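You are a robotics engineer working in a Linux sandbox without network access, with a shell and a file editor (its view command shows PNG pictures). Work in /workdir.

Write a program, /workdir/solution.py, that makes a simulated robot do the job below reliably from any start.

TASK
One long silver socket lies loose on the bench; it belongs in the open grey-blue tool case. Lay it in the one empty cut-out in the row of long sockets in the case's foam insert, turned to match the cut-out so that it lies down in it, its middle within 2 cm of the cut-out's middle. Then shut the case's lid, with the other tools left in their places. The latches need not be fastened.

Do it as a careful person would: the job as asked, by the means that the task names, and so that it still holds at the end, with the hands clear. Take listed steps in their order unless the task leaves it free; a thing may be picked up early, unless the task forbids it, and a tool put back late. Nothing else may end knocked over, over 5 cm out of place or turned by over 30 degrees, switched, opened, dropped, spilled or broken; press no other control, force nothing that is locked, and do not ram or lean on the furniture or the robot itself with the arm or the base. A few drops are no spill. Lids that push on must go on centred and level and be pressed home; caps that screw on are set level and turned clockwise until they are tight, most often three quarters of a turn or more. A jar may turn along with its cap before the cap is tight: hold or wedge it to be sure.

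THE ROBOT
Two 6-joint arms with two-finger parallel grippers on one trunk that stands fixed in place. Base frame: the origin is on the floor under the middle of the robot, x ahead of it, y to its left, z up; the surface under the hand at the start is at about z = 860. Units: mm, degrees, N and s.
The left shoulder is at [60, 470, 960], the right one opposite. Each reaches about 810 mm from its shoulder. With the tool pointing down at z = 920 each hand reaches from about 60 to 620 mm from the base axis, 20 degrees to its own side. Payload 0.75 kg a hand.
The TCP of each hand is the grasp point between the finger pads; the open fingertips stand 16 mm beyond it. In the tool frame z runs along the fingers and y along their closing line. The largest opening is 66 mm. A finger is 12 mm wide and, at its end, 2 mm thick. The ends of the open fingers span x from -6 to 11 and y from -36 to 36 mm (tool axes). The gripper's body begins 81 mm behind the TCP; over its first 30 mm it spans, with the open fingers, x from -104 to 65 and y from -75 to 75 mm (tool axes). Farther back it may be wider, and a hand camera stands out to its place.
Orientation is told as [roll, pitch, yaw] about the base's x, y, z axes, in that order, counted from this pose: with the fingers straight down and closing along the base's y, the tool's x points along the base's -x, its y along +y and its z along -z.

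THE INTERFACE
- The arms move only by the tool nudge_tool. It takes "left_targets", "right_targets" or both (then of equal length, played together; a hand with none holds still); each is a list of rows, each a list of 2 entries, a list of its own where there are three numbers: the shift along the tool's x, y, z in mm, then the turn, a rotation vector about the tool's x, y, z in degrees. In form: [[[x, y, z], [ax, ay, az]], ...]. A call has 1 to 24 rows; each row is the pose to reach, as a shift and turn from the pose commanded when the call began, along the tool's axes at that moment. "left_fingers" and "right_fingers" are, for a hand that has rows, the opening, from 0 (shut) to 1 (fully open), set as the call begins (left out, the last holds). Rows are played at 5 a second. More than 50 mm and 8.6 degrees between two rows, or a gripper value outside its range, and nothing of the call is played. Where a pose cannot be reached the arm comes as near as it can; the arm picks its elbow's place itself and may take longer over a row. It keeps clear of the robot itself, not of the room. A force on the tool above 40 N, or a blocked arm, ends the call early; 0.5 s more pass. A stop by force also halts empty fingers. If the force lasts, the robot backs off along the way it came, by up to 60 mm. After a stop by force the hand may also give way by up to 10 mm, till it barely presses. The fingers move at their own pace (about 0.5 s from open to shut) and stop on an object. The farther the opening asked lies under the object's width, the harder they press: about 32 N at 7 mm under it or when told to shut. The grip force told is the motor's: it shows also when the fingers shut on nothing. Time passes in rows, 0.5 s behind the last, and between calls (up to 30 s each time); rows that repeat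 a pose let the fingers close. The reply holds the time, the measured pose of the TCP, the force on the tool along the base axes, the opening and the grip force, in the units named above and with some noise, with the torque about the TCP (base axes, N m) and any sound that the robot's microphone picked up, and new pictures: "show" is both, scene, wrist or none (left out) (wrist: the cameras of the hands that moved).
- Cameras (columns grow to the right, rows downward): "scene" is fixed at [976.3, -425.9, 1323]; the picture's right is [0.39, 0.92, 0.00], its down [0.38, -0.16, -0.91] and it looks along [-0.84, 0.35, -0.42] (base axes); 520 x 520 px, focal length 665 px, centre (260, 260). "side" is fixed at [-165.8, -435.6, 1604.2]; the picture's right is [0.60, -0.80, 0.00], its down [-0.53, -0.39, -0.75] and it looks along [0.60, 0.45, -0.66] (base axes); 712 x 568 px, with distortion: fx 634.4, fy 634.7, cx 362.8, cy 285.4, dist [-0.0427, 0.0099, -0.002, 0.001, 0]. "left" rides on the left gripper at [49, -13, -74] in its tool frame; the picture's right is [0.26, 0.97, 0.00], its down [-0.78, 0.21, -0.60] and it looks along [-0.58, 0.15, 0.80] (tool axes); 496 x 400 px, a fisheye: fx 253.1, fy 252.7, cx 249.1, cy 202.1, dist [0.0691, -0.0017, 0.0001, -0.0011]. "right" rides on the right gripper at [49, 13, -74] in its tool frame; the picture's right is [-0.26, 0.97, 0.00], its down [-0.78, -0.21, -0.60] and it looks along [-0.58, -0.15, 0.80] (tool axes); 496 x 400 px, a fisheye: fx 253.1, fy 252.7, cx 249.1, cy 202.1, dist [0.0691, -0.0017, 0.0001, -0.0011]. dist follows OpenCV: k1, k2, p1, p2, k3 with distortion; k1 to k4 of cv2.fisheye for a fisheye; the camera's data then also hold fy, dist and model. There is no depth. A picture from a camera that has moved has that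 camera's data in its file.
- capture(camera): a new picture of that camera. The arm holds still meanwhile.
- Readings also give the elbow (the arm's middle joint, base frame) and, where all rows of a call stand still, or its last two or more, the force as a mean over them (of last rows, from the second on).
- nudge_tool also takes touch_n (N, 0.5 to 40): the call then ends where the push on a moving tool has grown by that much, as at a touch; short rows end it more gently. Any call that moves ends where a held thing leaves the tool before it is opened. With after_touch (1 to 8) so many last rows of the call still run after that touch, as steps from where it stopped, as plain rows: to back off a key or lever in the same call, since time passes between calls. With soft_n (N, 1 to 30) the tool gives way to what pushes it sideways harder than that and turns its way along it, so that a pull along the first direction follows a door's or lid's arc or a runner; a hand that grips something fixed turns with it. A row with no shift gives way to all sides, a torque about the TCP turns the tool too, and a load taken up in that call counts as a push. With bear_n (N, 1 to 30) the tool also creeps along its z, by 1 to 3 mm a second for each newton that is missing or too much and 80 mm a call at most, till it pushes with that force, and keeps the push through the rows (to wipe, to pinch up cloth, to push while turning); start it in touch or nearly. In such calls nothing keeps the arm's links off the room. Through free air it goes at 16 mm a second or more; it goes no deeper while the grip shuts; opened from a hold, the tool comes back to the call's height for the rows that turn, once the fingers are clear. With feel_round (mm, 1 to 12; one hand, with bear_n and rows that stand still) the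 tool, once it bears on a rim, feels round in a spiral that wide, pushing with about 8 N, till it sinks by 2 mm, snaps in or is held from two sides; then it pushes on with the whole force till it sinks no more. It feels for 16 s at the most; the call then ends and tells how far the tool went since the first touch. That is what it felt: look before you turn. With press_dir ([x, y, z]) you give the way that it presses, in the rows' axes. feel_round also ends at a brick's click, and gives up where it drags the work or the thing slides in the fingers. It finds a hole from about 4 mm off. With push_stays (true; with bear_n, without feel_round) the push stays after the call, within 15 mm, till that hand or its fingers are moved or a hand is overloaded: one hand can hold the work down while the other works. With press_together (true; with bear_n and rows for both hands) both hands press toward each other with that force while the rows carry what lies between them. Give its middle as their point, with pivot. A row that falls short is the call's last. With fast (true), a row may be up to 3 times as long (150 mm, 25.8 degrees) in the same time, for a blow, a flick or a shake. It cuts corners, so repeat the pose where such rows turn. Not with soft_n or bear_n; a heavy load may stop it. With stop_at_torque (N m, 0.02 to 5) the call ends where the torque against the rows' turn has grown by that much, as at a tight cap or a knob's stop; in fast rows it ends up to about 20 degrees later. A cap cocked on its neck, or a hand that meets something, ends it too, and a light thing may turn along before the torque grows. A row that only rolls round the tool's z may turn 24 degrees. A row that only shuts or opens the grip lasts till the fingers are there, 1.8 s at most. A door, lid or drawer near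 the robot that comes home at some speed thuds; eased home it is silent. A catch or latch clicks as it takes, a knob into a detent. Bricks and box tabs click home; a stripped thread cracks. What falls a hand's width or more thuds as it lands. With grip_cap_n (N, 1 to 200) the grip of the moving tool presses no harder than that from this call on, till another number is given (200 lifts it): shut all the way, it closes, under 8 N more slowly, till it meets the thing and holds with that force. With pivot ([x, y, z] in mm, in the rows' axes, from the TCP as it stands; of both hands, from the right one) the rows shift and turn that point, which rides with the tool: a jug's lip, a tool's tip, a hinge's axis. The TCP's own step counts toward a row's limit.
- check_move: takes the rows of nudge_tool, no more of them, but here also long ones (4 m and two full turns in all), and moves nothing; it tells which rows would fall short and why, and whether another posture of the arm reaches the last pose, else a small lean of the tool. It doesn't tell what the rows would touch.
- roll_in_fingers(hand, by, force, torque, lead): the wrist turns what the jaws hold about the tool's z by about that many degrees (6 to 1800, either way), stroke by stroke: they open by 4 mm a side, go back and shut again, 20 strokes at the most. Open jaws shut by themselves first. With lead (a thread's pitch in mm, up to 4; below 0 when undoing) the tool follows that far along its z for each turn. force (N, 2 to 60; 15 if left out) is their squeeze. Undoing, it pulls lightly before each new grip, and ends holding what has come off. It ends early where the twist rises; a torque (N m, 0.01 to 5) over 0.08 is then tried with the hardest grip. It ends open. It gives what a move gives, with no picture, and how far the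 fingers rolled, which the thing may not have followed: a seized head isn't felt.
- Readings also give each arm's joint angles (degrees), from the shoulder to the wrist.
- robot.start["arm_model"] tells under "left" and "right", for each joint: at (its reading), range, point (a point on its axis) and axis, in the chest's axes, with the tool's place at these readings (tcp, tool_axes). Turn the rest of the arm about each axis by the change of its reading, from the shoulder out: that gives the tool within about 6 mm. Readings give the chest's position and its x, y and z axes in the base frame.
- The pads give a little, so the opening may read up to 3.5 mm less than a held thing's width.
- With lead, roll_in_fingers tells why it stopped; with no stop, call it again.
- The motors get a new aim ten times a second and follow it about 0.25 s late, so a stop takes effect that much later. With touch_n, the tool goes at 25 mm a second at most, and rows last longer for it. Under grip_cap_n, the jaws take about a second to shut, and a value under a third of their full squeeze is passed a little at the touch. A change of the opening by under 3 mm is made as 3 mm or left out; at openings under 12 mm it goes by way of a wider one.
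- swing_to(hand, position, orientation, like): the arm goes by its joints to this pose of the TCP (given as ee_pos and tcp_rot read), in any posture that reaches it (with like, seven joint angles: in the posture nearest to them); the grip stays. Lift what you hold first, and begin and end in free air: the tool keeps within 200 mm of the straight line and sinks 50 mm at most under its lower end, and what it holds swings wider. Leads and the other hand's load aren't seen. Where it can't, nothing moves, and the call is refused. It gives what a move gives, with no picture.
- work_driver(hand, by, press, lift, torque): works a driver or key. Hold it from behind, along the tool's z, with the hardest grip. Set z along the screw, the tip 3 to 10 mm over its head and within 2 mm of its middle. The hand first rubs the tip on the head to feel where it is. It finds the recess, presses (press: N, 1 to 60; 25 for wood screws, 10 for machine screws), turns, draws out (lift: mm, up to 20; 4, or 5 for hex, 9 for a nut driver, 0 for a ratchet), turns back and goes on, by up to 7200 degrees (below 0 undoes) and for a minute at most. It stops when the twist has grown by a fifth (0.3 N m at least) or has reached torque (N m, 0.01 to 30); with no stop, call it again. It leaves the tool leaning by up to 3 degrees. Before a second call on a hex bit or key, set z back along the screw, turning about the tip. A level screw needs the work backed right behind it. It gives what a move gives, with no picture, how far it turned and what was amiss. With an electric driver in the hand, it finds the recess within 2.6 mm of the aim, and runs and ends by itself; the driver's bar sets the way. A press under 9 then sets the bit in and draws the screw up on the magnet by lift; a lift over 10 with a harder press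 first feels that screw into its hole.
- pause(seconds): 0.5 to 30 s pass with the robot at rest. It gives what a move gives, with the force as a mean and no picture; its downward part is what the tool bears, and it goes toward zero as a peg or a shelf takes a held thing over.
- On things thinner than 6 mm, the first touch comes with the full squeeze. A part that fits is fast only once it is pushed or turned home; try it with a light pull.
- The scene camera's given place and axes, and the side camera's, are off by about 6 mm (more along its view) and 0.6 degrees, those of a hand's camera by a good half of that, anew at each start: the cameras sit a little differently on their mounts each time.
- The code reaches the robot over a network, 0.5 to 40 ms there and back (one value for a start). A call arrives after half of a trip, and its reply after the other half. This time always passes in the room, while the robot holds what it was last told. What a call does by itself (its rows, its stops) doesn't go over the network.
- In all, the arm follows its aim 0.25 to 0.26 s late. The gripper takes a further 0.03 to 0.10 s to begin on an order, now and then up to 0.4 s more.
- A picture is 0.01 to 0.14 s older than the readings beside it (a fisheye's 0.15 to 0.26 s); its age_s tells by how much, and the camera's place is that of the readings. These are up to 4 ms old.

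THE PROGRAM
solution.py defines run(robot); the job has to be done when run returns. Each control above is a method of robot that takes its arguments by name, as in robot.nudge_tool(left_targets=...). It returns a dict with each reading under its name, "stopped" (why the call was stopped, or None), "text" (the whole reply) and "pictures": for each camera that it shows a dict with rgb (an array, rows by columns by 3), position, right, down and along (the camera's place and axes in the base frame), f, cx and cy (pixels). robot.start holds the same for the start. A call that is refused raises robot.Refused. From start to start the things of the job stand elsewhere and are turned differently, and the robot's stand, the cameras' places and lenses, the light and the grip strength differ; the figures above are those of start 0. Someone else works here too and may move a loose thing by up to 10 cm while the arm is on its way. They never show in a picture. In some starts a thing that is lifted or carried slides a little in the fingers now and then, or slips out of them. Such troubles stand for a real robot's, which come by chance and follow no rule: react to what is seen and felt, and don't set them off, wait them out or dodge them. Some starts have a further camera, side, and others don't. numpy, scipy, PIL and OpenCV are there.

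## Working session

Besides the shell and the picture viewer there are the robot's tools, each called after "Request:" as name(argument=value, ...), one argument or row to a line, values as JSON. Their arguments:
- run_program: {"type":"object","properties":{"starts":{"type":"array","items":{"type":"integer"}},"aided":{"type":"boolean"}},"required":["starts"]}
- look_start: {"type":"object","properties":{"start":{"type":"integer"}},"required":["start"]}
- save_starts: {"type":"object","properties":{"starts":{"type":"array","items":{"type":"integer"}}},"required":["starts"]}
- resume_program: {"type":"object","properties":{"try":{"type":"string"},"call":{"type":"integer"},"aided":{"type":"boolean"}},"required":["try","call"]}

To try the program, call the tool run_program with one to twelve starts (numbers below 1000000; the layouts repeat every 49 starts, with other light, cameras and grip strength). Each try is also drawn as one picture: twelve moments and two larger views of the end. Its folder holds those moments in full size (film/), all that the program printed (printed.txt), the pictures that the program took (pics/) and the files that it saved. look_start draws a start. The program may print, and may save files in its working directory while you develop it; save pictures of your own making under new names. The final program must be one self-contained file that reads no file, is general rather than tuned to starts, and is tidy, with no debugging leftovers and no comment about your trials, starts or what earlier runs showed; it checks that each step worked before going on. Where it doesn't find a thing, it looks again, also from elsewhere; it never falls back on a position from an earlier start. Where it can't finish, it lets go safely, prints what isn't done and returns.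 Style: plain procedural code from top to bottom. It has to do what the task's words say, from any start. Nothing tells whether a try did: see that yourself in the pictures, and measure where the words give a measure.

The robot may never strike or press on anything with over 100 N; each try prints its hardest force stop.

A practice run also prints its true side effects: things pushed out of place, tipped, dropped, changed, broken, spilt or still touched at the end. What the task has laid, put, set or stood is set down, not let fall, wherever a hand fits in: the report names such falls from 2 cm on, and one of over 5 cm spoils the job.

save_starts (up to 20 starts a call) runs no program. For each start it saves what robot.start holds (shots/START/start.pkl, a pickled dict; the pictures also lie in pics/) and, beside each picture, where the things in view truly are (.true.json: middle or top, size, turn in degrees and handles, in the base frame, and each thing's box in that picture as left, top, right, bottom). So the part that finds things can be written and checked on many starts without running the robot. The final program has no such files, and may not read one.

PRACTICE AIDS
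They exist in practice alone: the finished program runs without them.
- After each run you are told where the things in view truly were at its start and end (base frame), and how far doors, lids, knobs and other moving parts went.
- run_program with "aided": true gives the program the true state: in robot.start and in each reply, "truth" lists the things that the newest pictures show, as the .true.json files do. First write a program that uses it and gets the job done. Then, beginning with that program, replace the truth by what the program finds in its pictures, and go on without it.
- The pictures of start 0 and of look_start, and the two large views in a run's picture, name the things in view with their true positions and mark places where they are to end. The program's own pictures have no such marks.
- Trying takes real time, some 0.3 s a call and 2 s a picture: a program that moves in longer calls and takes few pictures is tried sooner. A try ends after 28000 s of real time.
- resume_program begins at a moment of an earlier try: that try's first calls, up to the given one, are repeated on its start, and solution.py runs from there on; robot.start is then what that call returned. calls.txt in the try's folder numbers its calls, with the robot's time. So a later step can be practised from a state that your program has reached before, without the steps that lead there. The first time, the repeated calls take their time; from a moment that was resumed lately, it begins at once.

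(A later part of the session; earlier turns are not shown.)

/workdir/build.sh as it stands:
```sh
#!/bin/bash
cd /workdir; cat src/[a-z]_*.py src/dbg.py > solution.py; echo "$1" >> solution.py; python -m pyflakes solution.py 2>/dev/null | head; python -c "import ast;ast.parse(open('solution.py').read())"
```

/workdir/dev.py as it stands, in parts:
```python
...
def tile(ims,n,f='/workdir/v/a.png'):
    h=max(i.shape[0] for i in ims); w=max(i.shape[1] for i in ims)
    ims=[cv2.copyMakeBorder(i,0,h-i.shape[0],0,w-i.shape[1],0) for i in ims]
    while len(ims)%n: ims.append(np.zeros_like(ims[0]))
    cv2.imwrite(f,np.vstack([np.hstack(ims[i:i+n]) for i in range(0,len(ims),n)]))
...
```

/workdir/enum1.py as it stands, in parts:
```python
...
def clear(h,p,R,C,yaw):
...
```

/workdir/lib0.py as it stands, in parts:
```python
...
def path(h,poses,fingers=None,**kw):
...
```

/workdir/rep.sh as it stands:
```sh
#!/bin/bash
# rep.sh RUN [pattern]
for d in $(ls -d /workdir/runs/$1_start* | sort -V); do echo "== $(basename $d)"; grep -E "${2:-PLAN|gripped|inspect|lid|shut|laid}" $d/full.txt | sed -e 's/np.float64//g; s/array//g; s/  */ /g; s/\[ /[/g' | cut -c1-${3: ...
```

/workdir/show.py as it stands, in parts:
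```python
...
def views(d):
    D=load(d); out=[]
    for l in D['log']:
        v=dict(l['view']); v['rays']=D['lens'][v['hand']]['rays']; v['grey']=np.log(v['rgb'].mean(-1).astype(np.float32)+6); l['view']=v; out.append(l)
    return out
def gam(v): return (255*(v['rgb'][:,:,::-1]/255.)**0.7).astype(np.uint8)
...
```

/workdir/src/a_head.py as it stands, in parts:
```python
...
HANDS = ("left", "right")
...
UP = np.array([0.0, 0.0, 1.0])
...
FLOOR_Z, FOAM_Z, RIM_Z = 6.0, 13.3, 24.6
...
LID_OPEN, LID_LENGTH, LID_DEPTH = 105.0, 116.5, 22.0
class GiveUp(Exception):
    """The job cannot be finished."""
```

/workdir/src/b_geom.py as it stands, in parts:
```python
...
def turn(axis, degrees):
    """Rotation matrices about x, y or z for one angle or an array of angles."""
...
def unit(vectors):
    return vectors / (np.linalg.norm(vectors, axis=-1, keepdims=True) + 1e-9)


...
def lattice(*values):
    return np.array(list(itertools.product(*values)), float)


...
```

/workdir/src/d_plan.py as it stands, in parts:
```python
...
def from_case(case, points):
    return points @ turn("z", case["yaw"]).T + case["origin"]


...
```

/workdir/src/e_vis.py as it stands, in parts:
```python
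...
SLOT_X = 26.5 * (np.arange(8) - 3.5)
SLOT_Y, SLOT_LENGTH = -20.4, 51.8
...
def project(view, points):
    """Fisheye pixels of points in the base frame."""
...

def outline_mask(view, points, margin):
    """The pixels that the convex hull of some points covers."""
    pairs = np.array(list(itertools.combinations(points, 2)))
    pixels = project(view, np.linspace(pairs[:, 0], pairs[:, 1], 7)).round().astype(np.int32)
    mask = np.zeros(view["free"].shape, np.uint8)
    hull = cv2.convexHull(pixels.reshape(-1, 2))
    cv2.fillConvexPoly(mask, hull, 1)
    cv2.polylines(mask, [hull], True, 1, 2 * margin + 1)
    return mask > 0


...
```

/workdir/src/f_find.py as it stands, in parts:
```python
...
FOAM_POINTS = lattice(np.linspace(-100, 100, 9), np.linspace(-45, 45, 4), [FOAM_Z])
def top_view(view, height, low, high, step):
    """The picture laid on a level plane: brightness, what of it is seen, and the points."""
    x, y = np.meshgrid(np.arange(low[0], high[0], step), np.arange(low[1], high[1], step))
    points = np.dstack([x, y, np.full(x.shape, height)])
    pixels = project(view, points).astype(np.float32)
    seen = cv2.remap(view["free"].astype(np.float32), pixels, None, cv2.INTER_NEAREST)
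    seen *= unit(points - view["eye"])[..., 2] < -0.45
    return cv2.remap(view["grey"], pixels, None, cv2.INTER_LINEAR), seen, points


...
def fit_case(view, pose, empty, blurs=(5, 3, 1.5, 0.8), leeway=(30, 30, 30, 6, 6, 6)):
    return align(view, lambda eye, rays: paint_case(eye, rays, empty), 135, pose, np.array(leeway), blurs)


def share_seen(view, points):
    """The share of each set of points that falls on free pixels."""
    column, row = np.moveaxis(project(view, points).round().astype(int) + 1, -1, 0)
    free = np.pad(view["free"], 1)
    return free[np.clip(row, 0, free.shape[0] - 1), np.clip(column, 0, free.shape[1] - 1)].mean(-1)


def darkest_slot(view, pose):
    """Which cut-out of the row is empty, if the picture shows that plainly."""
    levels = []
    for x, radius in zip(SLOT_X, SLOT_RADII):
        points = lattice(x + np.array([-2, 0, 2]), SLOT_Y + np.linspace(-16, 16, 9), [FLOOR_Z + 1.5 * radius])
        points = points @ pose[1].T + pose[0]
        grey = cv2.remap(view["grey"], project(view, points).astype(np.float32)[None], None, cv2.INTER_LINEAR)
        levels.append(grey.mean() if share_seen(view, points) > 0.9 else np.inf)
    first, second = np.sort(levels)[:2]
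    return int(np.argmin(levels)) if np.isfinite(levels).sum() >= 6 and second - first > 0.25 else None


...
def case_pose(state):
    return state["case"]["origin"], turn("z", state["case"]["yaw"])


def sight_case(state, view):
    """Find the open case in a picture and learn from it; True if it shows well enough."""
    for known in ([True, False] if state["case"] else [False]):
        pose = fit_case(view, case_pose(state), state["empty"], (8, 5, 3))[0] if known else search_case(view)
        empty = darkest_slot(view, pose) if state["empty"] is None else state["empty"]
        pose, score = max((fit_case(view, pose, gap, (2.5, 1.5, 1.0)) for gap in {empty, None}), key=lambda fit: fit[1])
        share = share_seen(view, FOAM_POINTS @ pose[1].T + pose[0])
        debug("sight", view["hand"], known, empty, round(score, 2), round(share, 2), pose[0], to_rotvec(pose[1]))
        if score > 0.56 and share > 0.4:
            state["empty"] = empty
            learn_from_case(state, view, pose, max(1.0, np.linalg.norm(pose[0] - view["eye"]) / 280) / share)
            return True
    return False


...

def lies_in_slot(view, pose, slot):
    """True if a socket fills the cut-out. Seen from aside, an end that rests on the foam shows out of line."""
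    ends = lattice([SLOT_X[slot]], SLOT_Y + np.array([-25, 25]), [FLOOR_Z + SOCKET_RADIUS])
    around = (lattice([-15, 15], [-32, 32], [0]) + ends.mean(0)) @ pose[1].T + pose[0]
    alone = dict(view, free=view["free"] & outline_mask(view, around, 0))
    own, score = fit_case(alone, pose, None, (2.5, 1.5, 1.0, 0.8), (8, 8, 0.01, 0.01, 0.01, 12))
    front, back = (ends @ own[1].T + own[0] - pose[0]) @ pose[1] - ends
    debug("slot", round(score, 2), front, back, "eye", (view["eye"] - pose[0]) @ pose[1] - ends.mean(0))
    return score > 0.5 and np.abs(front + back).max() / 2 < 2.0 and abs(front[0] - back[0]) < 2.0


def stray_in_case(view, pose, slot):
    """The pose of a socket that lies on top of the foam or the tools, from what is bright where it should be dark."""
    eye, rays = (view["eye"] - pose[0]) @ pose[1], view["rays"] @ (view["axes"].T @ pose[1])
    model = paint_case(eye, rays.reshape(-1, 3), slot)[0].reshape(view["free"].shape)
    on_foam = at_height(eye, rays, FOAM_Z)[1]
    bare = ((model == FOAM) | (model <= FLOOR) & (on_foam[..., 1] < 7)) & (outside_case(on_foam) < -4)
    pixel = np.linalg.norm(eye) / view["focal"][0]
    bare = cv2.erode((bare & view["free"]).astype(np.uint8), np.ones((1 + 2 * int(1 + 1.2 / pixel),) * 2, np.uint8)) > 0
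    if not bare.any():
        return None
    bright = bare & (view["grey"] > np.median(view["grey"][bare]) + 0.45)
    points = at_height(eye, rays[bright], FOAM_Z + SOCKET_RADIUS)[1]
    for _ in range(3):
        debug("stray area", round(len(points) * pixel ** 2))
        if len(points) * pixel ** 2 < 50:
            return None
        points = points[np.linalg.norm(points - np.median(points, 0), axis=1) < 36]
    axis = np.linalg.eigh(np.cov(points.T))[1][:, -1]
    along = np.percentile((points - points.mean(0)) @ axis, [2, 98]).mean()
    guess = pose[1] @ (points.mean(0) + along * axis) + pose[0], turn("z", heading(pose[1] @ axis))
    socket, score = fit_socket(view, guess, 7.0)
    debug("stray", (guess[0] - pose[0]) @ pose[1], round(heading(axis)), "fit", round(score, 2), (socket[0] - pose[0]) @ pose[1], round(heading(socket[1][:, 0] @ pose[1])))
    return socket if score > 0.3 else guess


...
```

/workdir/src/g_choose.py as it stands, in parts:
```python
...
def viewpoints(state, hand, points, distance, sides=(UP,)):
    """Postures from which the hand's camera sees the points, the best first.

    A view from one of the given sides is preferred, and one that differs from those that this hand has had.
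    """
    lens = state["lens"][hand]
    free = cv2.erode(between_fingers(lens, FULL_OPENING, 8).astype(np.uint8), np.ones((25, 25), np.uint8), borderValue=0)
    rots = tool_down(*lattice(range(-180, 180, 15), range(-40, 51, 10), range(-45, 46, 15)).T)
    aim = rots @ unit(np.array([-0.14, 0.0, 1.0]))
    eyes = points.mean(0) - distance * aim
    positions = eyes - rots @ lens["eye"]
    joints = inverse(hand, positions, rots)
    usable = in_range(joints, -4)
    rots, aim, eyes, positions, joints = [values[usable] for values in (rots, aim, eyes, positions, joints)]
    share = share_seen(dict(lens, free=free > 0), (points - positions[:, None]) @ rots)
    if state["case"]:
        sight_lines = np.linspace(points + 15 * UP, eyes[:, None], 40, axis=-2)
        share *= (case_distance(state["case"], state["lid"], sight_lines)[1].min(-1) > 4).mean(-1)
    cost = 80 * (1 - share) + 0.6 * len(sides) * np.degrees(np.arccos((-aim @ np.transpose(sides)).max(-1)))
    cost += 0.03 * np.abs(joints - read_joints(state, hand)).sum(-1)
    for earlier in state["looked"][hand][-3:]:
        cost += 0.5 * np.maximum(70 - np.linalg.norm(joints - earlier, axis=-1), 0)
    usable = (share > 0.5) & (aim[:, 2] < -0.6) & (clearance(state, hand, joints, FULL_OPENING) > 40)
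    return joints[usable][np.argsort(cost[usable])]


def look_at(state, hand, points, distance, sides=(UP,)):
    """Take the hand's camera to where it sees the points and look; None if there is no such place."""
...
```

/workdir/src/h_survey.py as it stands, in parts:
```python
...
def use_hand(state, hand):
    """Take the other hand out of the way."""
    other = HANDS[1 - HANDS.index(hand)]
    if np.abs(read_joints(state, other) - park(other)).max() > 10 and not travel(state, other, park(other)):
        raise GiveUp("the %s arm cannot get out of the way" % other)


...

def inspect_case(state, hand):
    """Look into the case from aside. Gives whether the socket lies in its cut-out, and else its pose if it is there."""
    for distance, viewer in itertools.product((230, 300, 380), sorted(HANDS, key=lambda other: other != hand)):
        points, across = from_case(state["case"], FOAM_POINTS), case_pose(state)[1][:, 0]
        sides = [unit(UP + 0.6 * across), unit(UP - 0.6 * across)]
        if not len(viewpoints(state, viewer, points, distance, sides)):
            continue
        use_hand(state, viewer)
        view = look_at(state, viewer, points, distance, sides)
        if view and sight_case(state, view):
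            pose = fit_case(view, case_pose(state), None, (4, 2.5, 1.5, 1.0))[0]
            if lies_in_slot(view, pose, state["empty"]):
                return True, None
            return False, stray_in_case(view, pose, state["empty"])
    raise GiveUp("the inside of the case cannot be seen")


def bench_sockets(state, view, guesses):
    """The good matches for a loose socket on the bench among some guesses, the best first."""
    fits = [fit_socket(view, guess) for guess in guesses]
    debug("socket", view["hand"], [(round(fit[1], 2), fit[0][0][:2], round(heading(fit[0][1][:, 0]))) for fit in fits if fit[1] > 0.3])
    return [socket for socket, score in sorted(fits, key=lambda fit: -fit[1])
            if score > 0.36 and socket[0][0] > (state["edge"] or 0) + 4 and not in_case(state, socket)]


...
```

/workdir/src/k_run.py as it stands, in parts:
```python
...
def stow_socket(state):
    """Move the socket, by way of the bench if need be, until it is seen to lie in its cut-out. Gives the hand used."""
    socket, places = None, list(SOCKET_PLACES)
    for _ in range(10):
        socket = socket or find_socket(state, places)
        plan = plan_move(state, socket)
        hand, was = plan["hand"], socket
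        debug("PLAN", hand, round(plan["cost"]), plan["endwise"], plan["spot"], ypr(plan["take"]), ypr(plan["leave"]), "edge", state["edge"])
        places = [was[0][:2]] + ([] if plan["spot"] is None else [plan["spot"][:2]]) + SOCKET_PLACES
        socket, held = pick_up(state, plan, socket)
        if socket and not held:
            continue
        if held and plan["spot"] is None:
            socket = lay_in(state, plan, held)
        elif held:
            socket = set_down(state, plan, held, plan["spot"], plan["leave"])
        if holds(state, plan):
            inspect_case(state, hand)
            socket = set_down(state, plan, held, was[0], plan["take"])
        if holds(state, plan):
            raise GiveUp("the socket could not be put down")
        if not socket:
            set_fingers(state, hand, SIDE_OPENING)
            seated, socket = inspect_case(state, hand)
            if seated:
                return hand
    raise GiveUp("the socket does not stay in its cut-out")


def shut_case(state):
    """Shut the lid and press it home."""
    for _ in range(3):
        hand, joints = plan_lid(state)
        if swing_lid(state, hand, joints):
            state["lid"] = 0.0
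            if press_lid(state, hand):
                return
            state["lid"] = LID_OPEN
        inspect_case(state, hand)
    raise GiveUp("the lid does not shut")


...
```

Request:
run_program(
  starts=[17,13],
)

```text
start 17: the program ran to its end; ended at 283 s after 178 calls; force stops 1, the hardest at 40 N; side effects: none; picture: runs/011_start17/film.png
truly, at the start (base frame, mm): 10 mm deep socket middle [335.0, 100.0, 867.0], turned -90.0 degrees; tool case foam top [373.0, -266.0, 874.0], turned -159.0 degrees; tool case lid middle [407.0, -353.0, 933.0], turned to 105.0 degrees (shut 0.0, open 105.0); tool case right latch middle [364.0, -375.0, 1006.0], turned to 80.0 degrees (shut 0.0, open 80.0); tool case left latch middle [453.0, -340.0, 1006.0], turned to 80.0 degrees (shut 0.0, open 80.0); universal joint middle [323.0, -325.0, 872.0], turned -51.0 degrees; universal joint cross middle [313.0, -329.0, 872.0], turned to 0.0 degrees (shut 0.0, open 40.0); universal joint tip middle [303.0, -333.0, 872.0], turned to 0.0 degrees (shut 0.0, open 40.0); 7 mm deep socket middle [303.0, -269.0, 872.0], turned -158.0 degrees; 8 mm deep socket middle [328.0, -260.0, 872.0], turned -159.0 degrees; 6 mm deep socket middle [278.0, -279.0, 872.0], turned -158.0 degrees; 9 mm deep socket middle [353.0, -250.0, 872.0], turned -159.0 degrees; tool case middle [372.0, -264.0, 872.0], turned -159.0 degrees; spinner handle middle [409.0, -289.0, 877.0], turned 111.0 degrees; tee handle head middle [418.0, -263.0, 875.0], slid to -0.0 (shut 0.0, open 47.0); sliding tee handle middle [418.0, -263.0, 872.0], turned -159.0 degrees
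truly, at the end (base frame, mm): 10 mm deep socket middle [395.0, -236.0, 881.0], turned -160.0 degrees; tool case foam top [376.0, -264.0, 874.0], turned -160.0 degrees; tool case lid middle [409.0, -352.0, 933.0], turned to 105.0 degrees (shut 0.0, open 105.0); tool case right latch middle [366.0, -373.0, 1006.0], turned to 80.0 degrees (shut 0.0, open 80.0); tool case left latch middle [455.0, -339.0, 1006.0], turned to 80.0 degrees (shut 0.0, open 80.0); universal joint tip middle [306.0, -330.0, 872.0], turned to 0.0 degrees (shut 0.0, open 40.0); universal joint middle [325.0, -323.0, 872.0], turned -157.0 degrees; 6 mm deep socket middle [283.0, -275.0, 872.0], turned -160.0 degrees; 7 mm deep socket middle [306.0, -266.0, 872.0], turned -160.0 degrees; 8 mm deep socket middle [332.0, -257.0, 872.0], turned -160.0 degrees; tool case middle [376.0, -263.0, 872.0], turned -160.0 degrees; 9 mm deep socket middle [357.0, -247.0, 872.0], turned -160.0 degrees; spinner handle middle [412.0, -288.0, 877.0], turned 110.0 degrees; tee handle head middle [421.0, -262.0, 875.0], slid to -0.0 (shut 0.0, open 47.0); sliding tee handle middle [421.0, -262.0, 872.0], turned -159.0 degrees; 11 mm deep socket middle [406.0, -229.0, 874.0], turned -160.0 degrees
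truly, parts that move: tool case lid turns from 0 (shut) to 105 (open) degrees: 105 at the start, 105 to 105 on the way, 105 at the end; tool case right latch turns from 0 (shut) to 80 (open) degrees: 80 at the start, 80 to 80 on the way, 80 at the end; tool case left latch turns from 0 (shut) to 80 (open) degrees: 80 at the start, 80 to 80 on the way, 80 at the end; universal joint cross turns from 0 (shut) to 40 (open) degrees: 0 at the start, 0 to 0 on the way, -0 at the end; universal joint tip turns from 0 (shut) to 40 (open) degrees: 0 at the start, 0 to 0 on the way, 0 at the end; tee handle head slides from 0 (shut) to 47 (open) mm: -0 at the start, -0 to -0 on the way, -0 at the end; breaker bar head turns from 0 (shut) to 90 (open) degrees: -0 at the start, -0 to -0 on the way, -0 at the end; ratchet drive square turns from 0 (shut) to 360 (open) degrees: -0 at the start, -0 to -0 on the way, -0 at the end
Not done: the socket is not in its cut-out and the lid is not shut (the loose socket was not found).

start 13: the program ran to its end; ended at 159 s after 89 calls; force stops 0; side effects: none; picture: runs/011_start13/film.png
truly, at the start (base frame, mm): 10 mm deep socket middle [335.0, 50.0, 867.0], turned -90.0 degrees; tool case foam top [348.0, -277.0, 874.0], turned -130.0 degrees; tool case lid middle [420.0, -337.0, 933.0], turned to 105.0 degrees (shut 0.0, open 105.0); tool case right latch middle [393.0, -377.0, 1006.0], turned to 80.0 degrees (shut 0.0, open 80.0); tool case left latch middle [454.0, -303.0, 1006.0], turned to 80.0 degrees (shut 0.0, open 80.0); universal joint middle [333.0, -353.0, 872.0], turned -22.0 degrees; universal joint tip middle [319.0, -369.0, 872.0], turned to 0.0 degrees (shut 0.0, open 40.0);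 7 mm deep socket middle [288.0, -314.0, 872.0], turned -130.0 degrees; 6 mm deep socket middle [272.0, -334.0, 872.0], turned -130.0 degrees; 8 mm deep socket middle [306.0, -293.0, 872.0], turned -130.0 degrees; 9 mm deep socket middle [322.0, -273.0, 872.0], turned -130.0 degrees; tool case middle [347.0, -276.0, 872.0], turned -130.0 degrees; tee handle head middle [386.0, -253.0, 875.0], slid to -0.0 (shut 0.0, open 47.0); 11 mm deep socket middle [357.0, -231.0, 874.0], turned -130.0 degrees; sliding tee handle middle [386.0, -253.0, 872.0], turned -130.0 degrees; spinner handle middle [391.0, -280.0, 877.0], turned 140.0 degrees
truly, at the end (base frame, mm): 10 mm deep socket middle [336.0, -250.0, 877.0], turned -131.0 degrees; tool case foam top [347.0, -278.0, 874.0], turned -129.0 degrees; tool case lid middle [347.0, -278.0, 904.0], turned to -0.0 degrees (shut 0.0, open 105.0); universal joint tip middle [319.0, -370.0, 872.0], turned to 0.0 degrees (shut 0.0, open 40.0); universal joint middle [332.0, -354.0, 872.0], turned -130.0 degrees; 6 mm deep socket middle [272.0, -335.0, 872.0], turned -129.0 degrees; 7 mm deep socket middle [289.0, -314.0, 872.0], turned -129.0 degrees; 8 mm deep socket middle [305.0, -294.0, 872.0], turned -129.0 degrees; tool case right latch middle [262.0, -270.0, 890.0], turned to 79.6 degrees (shut 0.0, open 80.0); 9 mm deep socket middle [323.0, -273.0, 872.0], turned -129.0 degrees; tool case middle [346.0, -277.0, 872.0], turned -129.0 degrees; tee handle head middle [385.0, -253.0, 875.0], slid to -0.0 (shut 0.0, open 47.0); spinner handle middle [391.0, -280.0, 877.0], turned 141.0 degrees; sliding tee handle middle [385.0, -253.0, 872.0], turned -130.0 degrees; 11 mm deep socket middle [356.0, -232.0, 874.0], turned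 -129.0 degrees; tool case left latch middle [323.0, -195.0, 890.0], turned to 79.6 degrees (shut 0.0, open 80.0)
truly, parts that move: tool case lid turns from 0 (shut) to 105 (open) degrees: 105 at the start, -0 to 105 on the way, -0 at the end; tool case right latch turns from 0 (shut) to 80 (open) degrees: 80 at the start, 79.6 to 80 on the way, 79.6 at the end; tool case left latch turns from 0 (shut) to 80 (open) degrees: 80 at the start, 79.6 to 80 on the way, 79.6 at the end; universal joint tip turns from 0 (shut) to 40 (open) degrees: 0 at the start, 0 to 0 on the way, 0 at the end; tee handle head slides from 0 (shut) to 47 (open) mm: -0 at the start, -0 to -0 on the way, -0 at the end; universal joint cross turns from 0 (shut) to 40 (open) degrees: 0 at the start, 0 to 0 on the way, -0 at the end; breaker bar head turns from 0 (shut) to 90 (open) degrees: -0 at the start, -0 to -0 on the way, -0 at the end; ratchet drive square turns from 0 (shut) to 360 (open) degrees: -0 at the start, -0 to -0 on the way, -0 at the end
```

```bash
cd /workdir && ./rep.sh 011 "SABOTAGE|PLAN|slot|stray|gripped|lid|astride" 200
```

```text
== 011_start13
[8] PLAN right 13 False None -0,-20,5 -40,-10,0 edge 224.0
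[9] astride 25 [10.1 4. 66.9] -2
[10] astride 12 [1.1 1.8 36.1] 0
[11] astride 6 [-3. 2.1 11.3] 1
[11] gripped 13.2 [-4.2 0.4 9.9]
[14] SABOTAGE -3 0 0
[15] slot 0.65 [-1.2 -0.3 0. ] [-0.4 -0.3 0. ] eye [143.2 13.8 198.7]
[15] lid plan (0, 30, 0, 0, 0, 31, 25)
[17] lid gap True 4.9
== 011_start17
[8] PLAN left 36 False [338. 40. 867.] 2,0,0 40,0,0 edge 228.0
[9] astride 25 [-9.5 -2.2 65.5] -2
[10] astride 12 [0.4 -0.1 36.8] 0
[11] astride 6 [-2.2 -0. 12.2] 1
[11] gripped 13.8 [-1.7 2.6 12.4]
[11] PLAN right 7 False None 40,-15,0 -68,-5,0 edge 228.0
[12] astride 25 [17.5 0.3 65.5] 1
[13] astride 12 [2.1 3. 29.7] -2
[14] astride 6 [4.8 1.5 11.7] 0
[14] gripped 13.2 [5. 1.4 10.8]
[17] SABOTAGE 3 0 0
[18] slot 0.8 [-0.9 -0.2 0. ] [-5.9 -0.4 0. ] eye [137.8 2.2 195.7]
[18] stray area 573
[18] stray area 567
[18] stray area 567
[18] stray [-14.3 -20.5 20.3] -83 fit 0.35 [-10.9 -19.7 20.4] -89
[18] PLAN right 31 False [338. -110. 867.] -68,0,0 -0,0,0 edge 228.0
[19] stray area 598
[19] stray area 598
[19] stray area 598
[19] stray [-14.9 -20.5 20.3] -87 fit 0.47 [-12.6 -17.2 20.4] -90
[19] astride 25 [2.7 -12.5 64.1] 1
[20] stray area 427
[20] stray area 427
[20] stray area 427
[20] stray [-15.5 -19.7 20.3] -92 fit 0.39 [-13.5 -16.9 20.4] -91
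[20] astride 12 [3.7 -1.4 34.8] -1
[20] gripped 13.2 [0.2 -1.2 12.8]
[20] PLAN right 2 False None 0,-10,0 -68,0,0 edge 228.0
[21] astride 25 [-4.8 -6. 65.1] -1
[22] astride 12 [0.1 1.3 37.3] 1
[23] astride 6 [0.7 0.9 17.7] 0
[23] gripped 13.2 [1. 0.9 17.5]
[26] SABOTAGE 0 12 0
[27] slot 0.65 [12.5 1.2 0. ] [12.4 1.2 0. ] eye [144.6 19.6 196.3]
[27] stray area 46
```

```bash
cd /workdir && cat show.py && python show.py 2 011_start13:14,15 011_start17:18,27
```

```text
from dev import *
def views(d):
    D=load(d); out=[]
    for l in D['log']:
        v=dict(l['view']); v['rays']=D['lens'][v['hand']]['rays']; v['grey']=np.log(v['rgb'].mean(-1).astype(np.float32)+6); l['view']=v; out.append(l)
    return out
def gam(v): return (255*(v['rgb'][:,:,::-1]/255.)**0.7).astype(np.uint8)
if __name__=='__main__':
    ims=[]
    for a in sys.argv[2:]:
        d,r=a.split(':'); V=views(d)
        for i in eval(f'np.r_[{r.replace("..",":")}]'):
            im=cv2.resize(gam(V[i]['view'])[20:300,110:390],None,fx=1.4,fy=1.4,interpolation=cv2.INTER_CUBIC); cv2.putText(im,f'{d[9:]}:{i%len(V)}',(4,16),0,.5,(0,255,255)); ims.append(im)
    tile(ims,int(sys.argv[1]))
```

View /workdir/v/a.png

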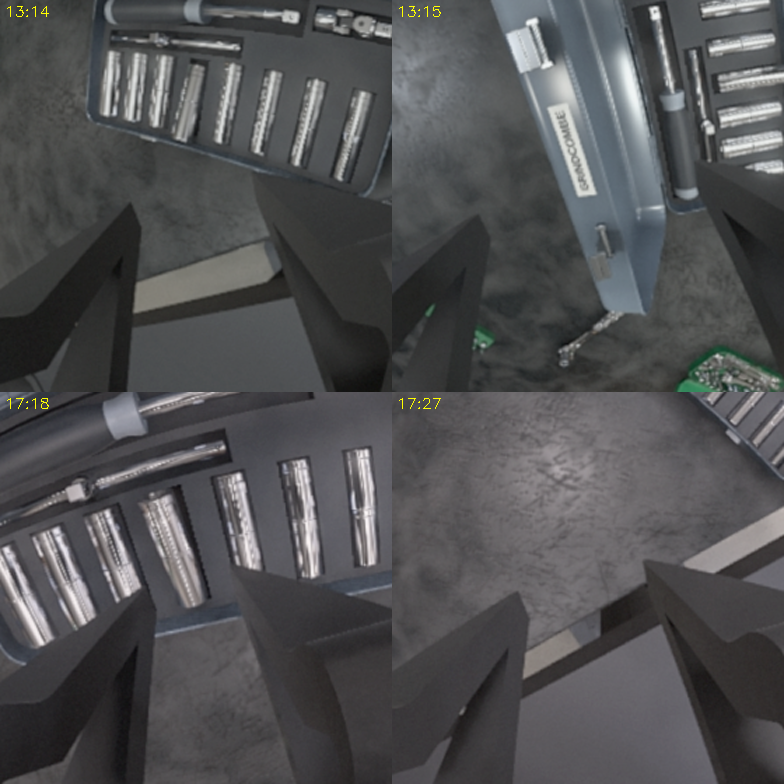

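```bash
cd /workdir && cat dev.py && cat > t23.py <<'E'
from show import *
def rect(v,pose,h=16,sc=4):
    x,y=np.meshgrid(np.arange(-75,50,1/sc),np.arange(25,-60,-1/sc))
    P=np.dstack([x,y,0*x+h])@pose[1].T+pose[0]
    return cv2.remap(gam(v),project(v,P).astype(np.float32),None,cv2.INTER_CUBIC)
if __name__=='__main__':
    ims=[]
    for a in sys.argv[2:]:
        d,r=a.split(':'); V=views(d)
        for i in eval(f'np.r_[{r.replace("..",":")}]'):
            l=V[i]; v=l['view']; c=l['case']
            pose=fit_case(v,(c['origin'],turn('z',c['yaw'])),3,(8,5,3))[0]
            pose,s=fit_case(v,pose,None,(4,2.5,1.5,1.0))
            im=rect(v,pose); cv2.putText(im,f'{d}:{i} {s:.2f}',(4,16),0,.5,(0,255,255)); ims.append(im)
    tile(ims,int(sys.argv[1]))
E
python t23.py 2 011_start13:14 011_start17:17,26 010_start29:-3
```

```text
import glob,pickle,sys,time
src=''.join(open(f).read() for f in sorted(glob.glob('/workdir/src/[a-z]_*.py')))
exec(src)
np.set_printoptions(precision=1,suppress=True,linewidth=220)
def view_of(l):
    h=l['cam']; st={'reading':l['r']}
    return make_view(l['pic'],*read_pose(st,h),l['r'][h+'_gripper_width'])
def load(d): return pickle.load(open(f'/workdir/runs/{d}/log.pkl','rb'))
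def overlay(l,view,paint,pose,sc=1.5,rows=260):
    origin,rot=pose; eye=(view['eye']-origin)@rot
    rays=cv2.resize(view['rays'],None,fx=sc,fy=sc)@(view['axes'].T@rot)
    m=paint(eye,unit(rays.reshape(-1,3)))[0].reshape(rays.shape[:2]); m=np.nan_to_num(m,nan=0)
    e=(np.abs(np.diff(m,axis=0,append=0))+np.abs(np.diff(m,axis=1,append=0)))>0.01
    im=cv2.resize((255*(l['pic']['rgb'][:,:,::-1]/255.)**0.7).astype(np.uint8),None,fx=sc,fy=sc,interpolation=cv2.INTER_CUBIC)
    fr=cv2.resize(view['free'].astype(np.uint8),im.shape[1::-1],interpolation=cv2.INTER_NEAREST)
    im[e&(fr>0)]=(im[e&(fr>0)]*.5+np.array([0,0,255])*.5).astype(np.uint8)
    cs,_=cv2.findContours(fr,cv2.RETR_LIST,cv2.CHAIN_APPROX_NONE); cv2.drawContours(im,cs,-1,(0,255,0),1)
    return im[:int(rows*sc)]
def tile(ims,n,f='/workdir/v/a.png'):
    h=max(i.shape[0] for i in ims); w=max(i.shape[1] for i in ims)
    ims=[cv2.copyMakeBorder(i,0,h-i.shape[0],0,w-i.shape[1],0) for i in ims]
    while len(ims)%n: ims.append(np.zeros_like(ims[0]))
    cv2.imwrite(f,np.vstack([np.hstack(ims[i:i+n]) for i in range(0,len(ims),n)]))
def debug(*a): print(*a)
def ypr(R):
    a=Rotation.from_matrix(R@np.diag([1.,-1,-1])).as_euler('ZXY',degrees=True); return '%.0f,%.0f,%.0f'%(a[0],a[2],a[1])
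debug_plan={}
```

View /workdir/v/a.png

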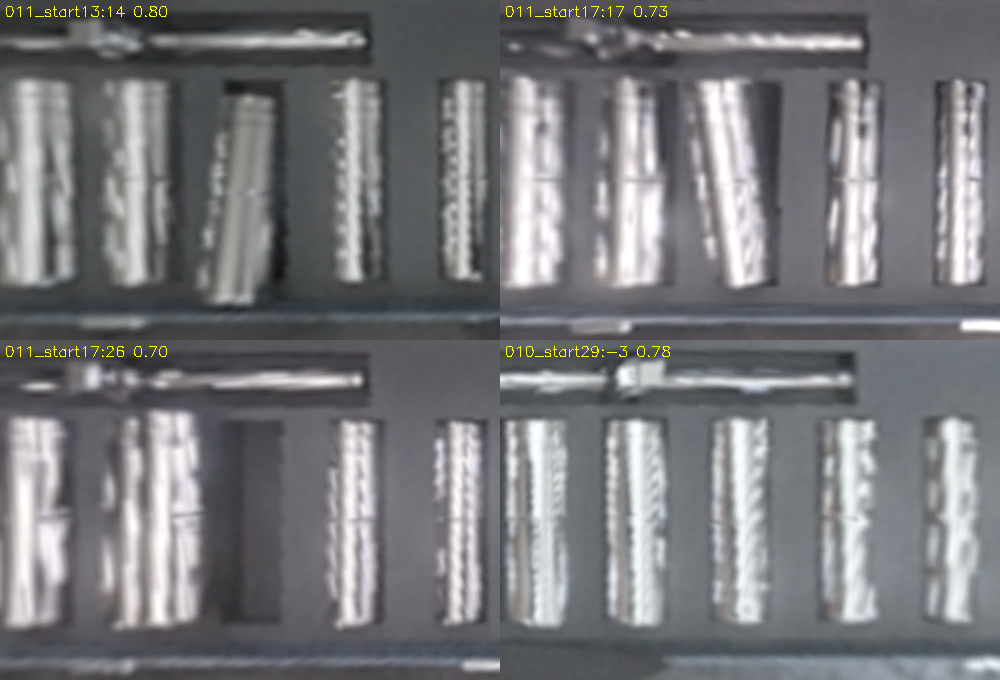

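```bash
cd /workdir && cat > t24.py <<'E'
from show import *
import re,os
def debug(*a): pass
import dev; dev.debug=debug
def slant(view,pose,slot):
    twists=np.arange(-12,13,1.0)
    grid=lattice(twists,np.arange(-10,10.1,.5),np.arange(-21,22))
    pts=np.c_[SLOT_X[slot]+grid[:,1]+grid[:,2]*np.radians(grid[:,0]),SLOT_Y+grid[:,2],0*grid[:,0]+FOAM_Z]@pose[1].T+pose[0]
    g=cv2.remap(view['grey'],project(view,pts).astype(np.float32).reshape(-1,43,2),None,cv2.INTER_LINEAR).reshape(25,41,43)
    sharp=(np.diff(g.mean(-1))**2).sum(-1)
    g0=g[12]
    return twists[np.argmax(sharp)],sharp.max()/sharp[12],g0
for d in sorted(glob.glob('runs/*')):
    if not os.path.exists(d+'/full.txt'): continue
    idx=[int(m) -1 for m in re.findall(r'\[(\d+)\] slot',open(d+'/full.txt').read())]
    if not idx: continue
    try: V=views(d[5:])
    except Exception as e: continue
    for i in idx:
        l=V[i]; v=l['view']; c=l['case']
        pose=fit_case(v,(c['origin'],turn('z',c['yaw'])),3,(8,5,3))[0]
        pose,s=fit_case(v,pose,None,(4,2.5,1.5,1.0))
        r=[slant(v,pose,k) for k in (2,3,4)]
        foam=np.median(cv2.remap(v['grey'],project(v,lattice(np.arange(30,90,4),[12,16,20],[FOAM_Z])@pose[1].T+pose[0]).astype(np.float32)[None],None,cv2.INTER_LINEAR))
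        br=[(x[2]>foam+.45) for x in r]
        print(d[5:],i,round(s,2),[(x[0].item(),round(float(x[1]),2)) for x in r],'bright',[round(float(b.mean()),2) for b in br],'minrow',[round(float(b.mean(0).min()),2) for b in br],'cent',[round(float((b.mean(1)*np.arange(-10,10.1,.5)).sum()/(b.mean(1).sum()+1e-6)),1) for b in br],(v['eye']-pose[0])@pose[1])
E
python t24.py
```

```text
010_start18 18 0.77 [(0.0, 1.0), (0.0, 1.0), (0.0, 1.0)] bright [0.42, 0.34, 0.31] minrow [0.24, 0.24, 0.24] cent [0.5, 1.4, 1.3] [-133.    -2.8  209.4]
010_start29 22 0.78 [(-1.0, 1.03), (-1.0, 1.03), (0.0, 1.0)] bright [0.48, 0.42, 0.39] minrow [0.34, 0.27, 0.29] cent [0.5, 0.3, 1.6] [-119.9    3.   212.3]
010_start3 18 0.77 [(0.0, 1.0), (0.0, 1.0), (1.0, 1.01)] bright [0.42, 0.35, 0.3] minrow [0.27, 0.22, 0.17] cent [-3.8, -2.3, -0.9] [ 82.2 -17.5 227.5]
010_start4 15 0.8 [(0.0, 1.0), (1.0, 1.02), (0.0, 1.0)] bright [0.49, 0.42, 0.42] minrow [0.17, 0.17, 0.17] cent [0.5, 2.1, 0.7] [-123.4   24.4  203.1]
011_start13 14 0.8 [(-1.0, 1.02), (0.0, 1.0), (-1.0, 1.02)] bright [0.62, 0.54, 0.44] minrow [0.46, 0.22, 0.27] cent [-3.6, -2.6, -0.9] [129.9  -6.5 211.7]
011_start17 17 0.73 [(-1.0, 1.01), (-7.0, 1.22), (1.0, 1.08)] bright [0.53, 0.49, 0.44] minrow [0.27, 0.37, 0.29] cent [-3.2, -4.6, -0.6] [124.6 -18.2 208.7]
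011_start17 26 0.7 [(0.0, 1.0), (0.0, 1.0), (0.0, 1.0)] bright [0.83, 0.0, 0.53] minrow [0.63, 0.0, 0.39] cent [1.2, 0.0, -1.9] [131.4  -1.  209.3]
```

```bash
cd /workdir && cat > t24.py <<'E'
from show import *
import re,os
def debug(*a): pass
import dev; dev.debug=debug
def slant(view,pose,slot,foam):
    twists=np.arange(-12,13,1.0)
    grid=lattice(twists,np.arange(-13,13.1,.5),np.arange(-21,22))
    pts=np.c_[SLOT_X[slot]+grid[:,1]+grid[:,2]*np.radians(grid[:,0]),SLOT_Y+grid[:,2],0*grid[:,0]+FOAM_Z]@pose[1].T+pose[0]
    g=cv2.remap(view['grey'],project(view,pts).astype(np.float32).reshape(-1,43,2),None,cv2.INTER_LINEAR).reshape(25,53,43)
    g=np.clip(g-foam,0.1,1.2)-0.1
    sharp=(np.diff(g.mean(-1))**2).sum(-1)
    g0=g[12]; x=np.arange(-13,13.1,.5)
    b=np.minimum(g0,0.3)
    cen=[(b[:,k].mean(1)@x/(b[:,k].mean(1).sum()+1e-6)) for k in (np.s_[:14],np.s_[-14:])]
    return twists[np.argmax(sharp)].item(),round(float(sharp.max()/(sharp[12]+1e-9)),2),round(float(b.mean()/.3),2),np.array(cen)
for d in sorted(glob.glob('runs/*')):
    if not os.path.exists(d+'/full.txt'): continue
    idx=[int(m) -1 for m in re.findall(r'\[(\d+)\] slot',open(d+'/full.txt').read())]
    if not idx: continue
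    try: V=views(d[5:])
    except Exception as e: continue
    for i in idx:
        l=V[i]; v=l['view']; c=l['case']
        pose=fit_case(v,(c['origin'],turn('z',c['yaw'])),3,(8,5,3))[0]
        pose,s=fit_case(v,pose,None,(4,2.5,1.5,1.0))
        foam=np.median(cv2.remap(v['grey'],project(v,lattice(np.arange(30,90,4),[12,16,20],[FOAM_Z])@pose[1].T+pose[0]).astype(np.float32)[None],None,cv2.INTER_LINEAR))
        print(d[5:],i,*[slant(v,pose,k,foam) for k in (2,3,4)],round(((v['eye']-pose[0])@pose[1])[0]))
E
python t24.py | sed 's/array//g'; ls runs
```

```text
010_start18 18 (0.0, 1.0, 0.42, ([ 0.8, -0.1])) (0.0, 1.0, 0.36, ([1.6, 1.8])) (0.0, 1.0, 0.33, ([1.4, 0.8])) -133
010_start29 22 (-1.0, 1.05, 0.48, ([-0.1,  0.1])) (-1.0, 1.04, 0.44, ([ 0.6, -0.3])) (-1.0, 1.02, 0.44, ([1.8, 1.8])) -120
010_start3 18 (0.0, 1.0, 0.4, ([-4.2, -3.6])) (0.0, 1.0, 0.34, ([-2.6, -2. ])) (1.0, 1.04, 0.29, ([-1.1, -0.4])) 82
010_start4 15 (0.0, 1.0, 0.46, ([ 1., -0.])) (3.0, 1.11, 0.41, ([1.9, 2.1])) (2.0, 1.08, 0.41, ([1.7, 0.2])) -123
011_start13 14 (-1.0, 1.03, 0.59, ([-4.4, -4.3])) (6.0, 1.45, 0.53, ([-4.2, -1.7])) (0.0, 1.0, 0.48, ([-0.3, -1.3])) 130
011_start17 17 (0.0, 1.0, 0.65, ([-1.3, -2. ])) (-8.0, 3.33, 0.54, ([-3.5, -6.8])) (1.0, 1.04, 0.55, ([0.6, 0.3])) 125
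011_start17 26 (1.0, 1.0, 0.85, ([-0.2,  2.1])) (-10.0, 124.42, 0.01, ([11.6, 10.8])) (0.0, 1.0, 0.58, ([-1.1, -0.4])) 131
003_start0
004_start0
005_start5
005_start7
006_start1
006_start16
006_start21
006_start30
006_start9
007_start22
007_start7
008_start0
008_start22
009_start0
009_start18
009_start20
009_start29
009_start3
009_start4
009_start7
009_start9
010_start18
010_start29
010_start3
010_start4
011_start13
011_start17
```

```bash
cd /workdir && mkdir -p old/src3 && cp src/* old/src3/ && python - <<'E'
import re
p='src/f_find.py'; s=open(p).read()
a=s.index('def lies_in_slot'); b=s.index('def stray_in_case')
s=s[:a]+'''def lies_in_slot(view, pose, slot):
    """True if chrome fills the cut-out in streaks along it. Seen from aside, an end up on the foam slants them."""
    def grey(across, along):
        points = np.stack([SLOT_X[slot] + across, SLOT_Y + along, FOAM_Z + 0 * along], -1)
        return sample(view, points @ pose[1].T + pose[0])

    foam = np.percentile(grey(*np.meshgrid(np.arange(-40, 40), np.arange(-29, 29))), 35)
    along, across = np.meshgrid(np.arange(-21, 21), np.arange(-12, 12.5, 0.5))
    slants = np.arange(-12, 13)
    shine = np.clip([grey(across + along * np.radians(slant), along) - foam for slant in slants], 0.1, 1.2)
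    sharpness = (np.diff(shine.mean(-1)) ** 2).sum(-1)
    bright = shine[slants == 0][0] > 0.3
    debug("slot", slants[np.argmax(sharpness)], round(sharpness.max() / (sharpness[12] + 1e-9), 2), "filled", 100 * bright[14:35].reshape(21, 3, -1).mean((0, 2)), "centre", round(across[bright].mean() if bright.any() else 99, 1), "eye", (view["eye"] - pose[0]) @ pose[1])
    filled = bright[np.abs(across[:, 0]) <= 5].reshape(-1, 3, 14).mean((0, 2)).min() > 0.3
    return filled and abs(across[bright].mean()) < 5 and abs(slants[np.argmax(sharpness)]) < 5


'''+s[b:]
s=s.replace('''        grey = cv2.remap(view["grey"], project(view, points).astype(np.float32)[None], None, cv2.INTER_LINEAR)
        levels.append(grey.mean() if''','''        levels.append(sample(view, points[None]).mean() if''')
s=s.replace('''    pixels = project(view, points).astype(np.float32)
    seen = cv2.remap(view["free"].astype(np.float32), pixels, None, cv2.INTER_NEAREST)
    seen *= unit(points - view["eye"])[..., 2] < -0.45
    return cv2.remap(view["grey"], pixels, None, cv2.INTER_LINEAR), seen, points''','''    return sample(view, points), is_seen(view, points) * (unit(points - view["eye"])[..., 2] < -0.45), points''')
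s=s.replace('''    pixels = project(view, points).astype(np.float32)
    grey = cv2.remap(view["grey"], pixels, None, cv2.INTER_LINEAR, borderMode=cv2.BORDER_REPLICATE)
    free = cv2.remap(view["free"].astype(np.float32), pixels, None, cv2.INTER_NEAREST)
''','''    grey, free = sample(view, points), is_seen(view, points)
''')
a=s.index('def share_seen'); b=s.index('def darkest_slot')
s=s[:a]+s[b:]
s=s.replace('share_seen(view, points) > 0.9','is_seen(view, points).mean() > 0.9').replace('share_seen(view, FOAM_POINTS @ pose[1].T + pose[0])','is_seen(view, FOAM_POINTS @ pose[1].T + pose[0]).mean()')
open(p,'w').write(s)
p='src/e_vis.py'; s=open(p).read()
s=s.replace('''def outline_mask(''','''def sample(view, points):
    """The picture's log brightness at a grid of points."""
    pixels = project(view, points).astype(np.float32)
    return cv2.remap(view["grey"], pixels, None, cv2.INTER_LINEAR, borderMode=cv2.BORDER_REPLICATE)


def is_seen(view, points):
    """1 for the points that fall on free pixels, else 0."""
    column, row = np.moveaxis(project(view, points).round().astype(int) + 1, -1, 0)
    free = np.pad(view["free"], 1).astype(np.float32)
    return free[np.clip(row, 0, free.shape[0] - 1), np.clip(column, 0, free.shape[1] - 1)]


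def outline_mask(''')
open(p,'w').write(s)
p='src/g_choose.py'; s=open(p).read()
s=s.replace('share_seen(dict(lens, free=free > 0), (points - positions[:, None]) @ rots)','is_seen(dict(lens, free=free), (points - positions[:, None]) @ rots).mean(-1)')
open(p,'w').write(s)
E
grep -n share_seen src/*.py
cat > t25.py <<'E'
from show import *
import re,os,dev
for d in sorted(glob.glob('runs/*')):
    if not os.path.exists(d+'/full.txt'): continue
    if len(sys.argv)>1 and not re.match(sys.argv[1],d[5:]): continue
    idx=[int(m) -1 for m in re.findall(r'\[(\d+)\] slot',open(d+'/full.txt').read())]
    if not idx: continue
    V=views(d[5:])
    for i in idx:
        l=V[i]; v=l['view']; c=l['case']
        pose=fit_case(v,(c['origin'],turn('z',c['yaw'])),3,(8,5,3))[0]
        pose,s=fit_case(v,pose,None,(4,2.5,1.5,1.0))
        print(d[5:],i,end=' '); r=lies_in_slot(v,pose,3)
        if not r: print('   NOT')
E
python t25.py
cat > t26.py <<'E'
from show import *
import re,os,dev
A=[]
def dbg(*a):
    if a[0]=='stray area': A.append(a[1])
dev.debug=dbg
for d in sorted(glob.glob('runs/01*')+glob.glob('runs/009*')):
    if not os.path.exists(d+'/full.txt'): continue
    t=open(d+'/full.txt').read(); first=int(re.search(r'\[(\d+)\] PLAN',t).group(1)) if 'PLAN' in t else 8
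    idx=[int(m)-1 for m in re.findall(r'\[(\d+)\] sight \w+ True',t) if int(m)<first]
    V=views(d[5:]); out=[]
    for i in idx:
        l=V[i]; v=l['view']; c=l['case']
        pose=fit_case(v,(c['origin'],turn('z',c['yaw'])),3,(8,5,3))[0]
        pose,s=fit_case(v,pose,3,(4,2.5,1.5,1.0)); A.clear()
        r=stray_in_case(v,pose,3); out.append((round(float(np.linalg.norm(v['eye']-pose[0]))),A[-1] if A else None))
    print(d[5:],out)
E
python t26.py
```

```text
010_start18 18 slot 0 1.0 filled [85.  82.7 65.3] centre 1.3 eye [-133.    -2.8  209.4]
010_start29 22 slot -1 1.04 filled [76.2 73.5 84.7] centre 0.0 eye [-119.9    3.   212.3]
010_start3 18 slot 0 1.0 filled [62.6 69.7 82.3] centre -2.0 eye [ 82.2 -17.5 227.5]
010_start4 15 slot 3 1.12 filled [94.2 81.  67.7] centre 1.9 eye [-123.4   24.4  203.1]
011_start13 14 slot 6 1.57 filled [83.  80.6 86.1] centre -3.3 eye [129.9  -6.5 211.7]
   NOT
011_start17 17 slot -8 3.37 filled [71.1 54.8 35.4] centre -5.4 eye [124.6 -18.2 208.7]
   NOT
011_start17 26 slot -12 4523.81 filled [0. 0. 0.] centre 99 eye [131.4  -1.  209.3]
   NOT
009_start0 [(350, 0), (293, 0), (332, 0), (299, 0), (247, 0)]
009_start18 [(343, 0), (295, 0), (333, 0), (293, 0), (246, 0)]
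009_start20 [(343, 13), (291, 0), (341, 25), (291, 0), (254, 0)]
009_start29 [(344, 0), (289, 0), (334, 0), (297, 0), (251, 0)]
009_start3 [(346, 0), (296, 0), (342, 0), (288, 0), (249, 0)]
009_start4 [(345, 0), (295, 0), (342, 0), (292, 0), (255, 0)]
009_start7 [(342, 2), (294, 0), (342, 0), (295, 0), (254, 0)]
009_start9 [(355, 0), (291, 0), (341, 0), (283, 0), (413, 0)]
010_start18 [(341, 0), (295, 0), (331, 0), (287, 0), (247, 0)]
010_start29 [(344, 0), (290, 0), (335, 0), (299, 0), (251, 0)]
010_start3 [(345, 0), (296, 0), (342, 0), (290, 0), (250, 0)]
010_start4 [(345, 0), (294, 0), (343, 0), (293, 0), (254, 0)]
011_start13 [(361, 8), (294, 0), (343, 0), (288, 0), (252, 0)]
011_start17 [(363, 18), (313, 2), (366, 0), (295, 0), (252, 0)]
```

```bash
cd /workdir && python - <<'E'
p='src/h_survey.py'; s=open(p).read()
a=s.index('def inspect_case'); b=s.index('def bench_sockets')
s=s[:a]+'''def view_into_case(state, hand, slants):
    """A picture of the open case, slanting so much along the row, and the case's pose in it."""
    for distance, viewer in itertools.product((230, 300, 380), sorted(HANDS, key=lambda other: other != hand)):
        points = from_case(state["case"], FOAM_POINTS)
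        sides = unit(UP + np.outer(slants, case_pose(state)[1][:, 0]))
        if len(viewpoints(state, viewer, points, distance, sides)):
            use_hand(state, viewer)
            view = look_at(state, viewer, points, distance, sides)
            if view and sight_case(state, view):
                return view, fit_case(view, case_pose(state), None, (4, 2.5, 1.5, 1.0))[0]
    raise GiveUp("the inside of the case cannot be seen")


def inspect_case(state, hand):
    """Gives whether the socket lies in its cut-out, and else its pose if it lies elsewhere in the case."""
    if lies_in_slot(*view_into_case(state, hand, [0.6, -0.6]), state["empty"]):
        return True, None
    return False, stray_in_case(*view_into_case(state, hand, [0.0]), state["empty"])


'''+s[b:]
open(p,'w').write(s)
p='src/f_find.py'; s=open(p).read()
s=s.replace('pixel ** 2 < 50','pixel ** 2 < 40')
open(p,'w').write(s)
p='src/k_run.py'; s=open(p).read()
s=s.replace('''until it is seen to lie in its cut-out. Gives the hand used."""''','''until it is seen to lie in its cut-out."""''').replace('''                return hand
''','''                return
''')
s=s.replace('''            inspect_case(state, hand)
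            socket = set_down''','''            view_into_case(state, hand, [0.0])
            socket = set_down''').replace('''            state["lid"] = LID_OPEN
        inspect_case(state, hand)''','''            state["lid"] = LID_OPEN
        view_into_case(state, hand, [0.0])''')
open(p,'w').write(s)
E
./build.sh ""
```

```text
(no output)
```

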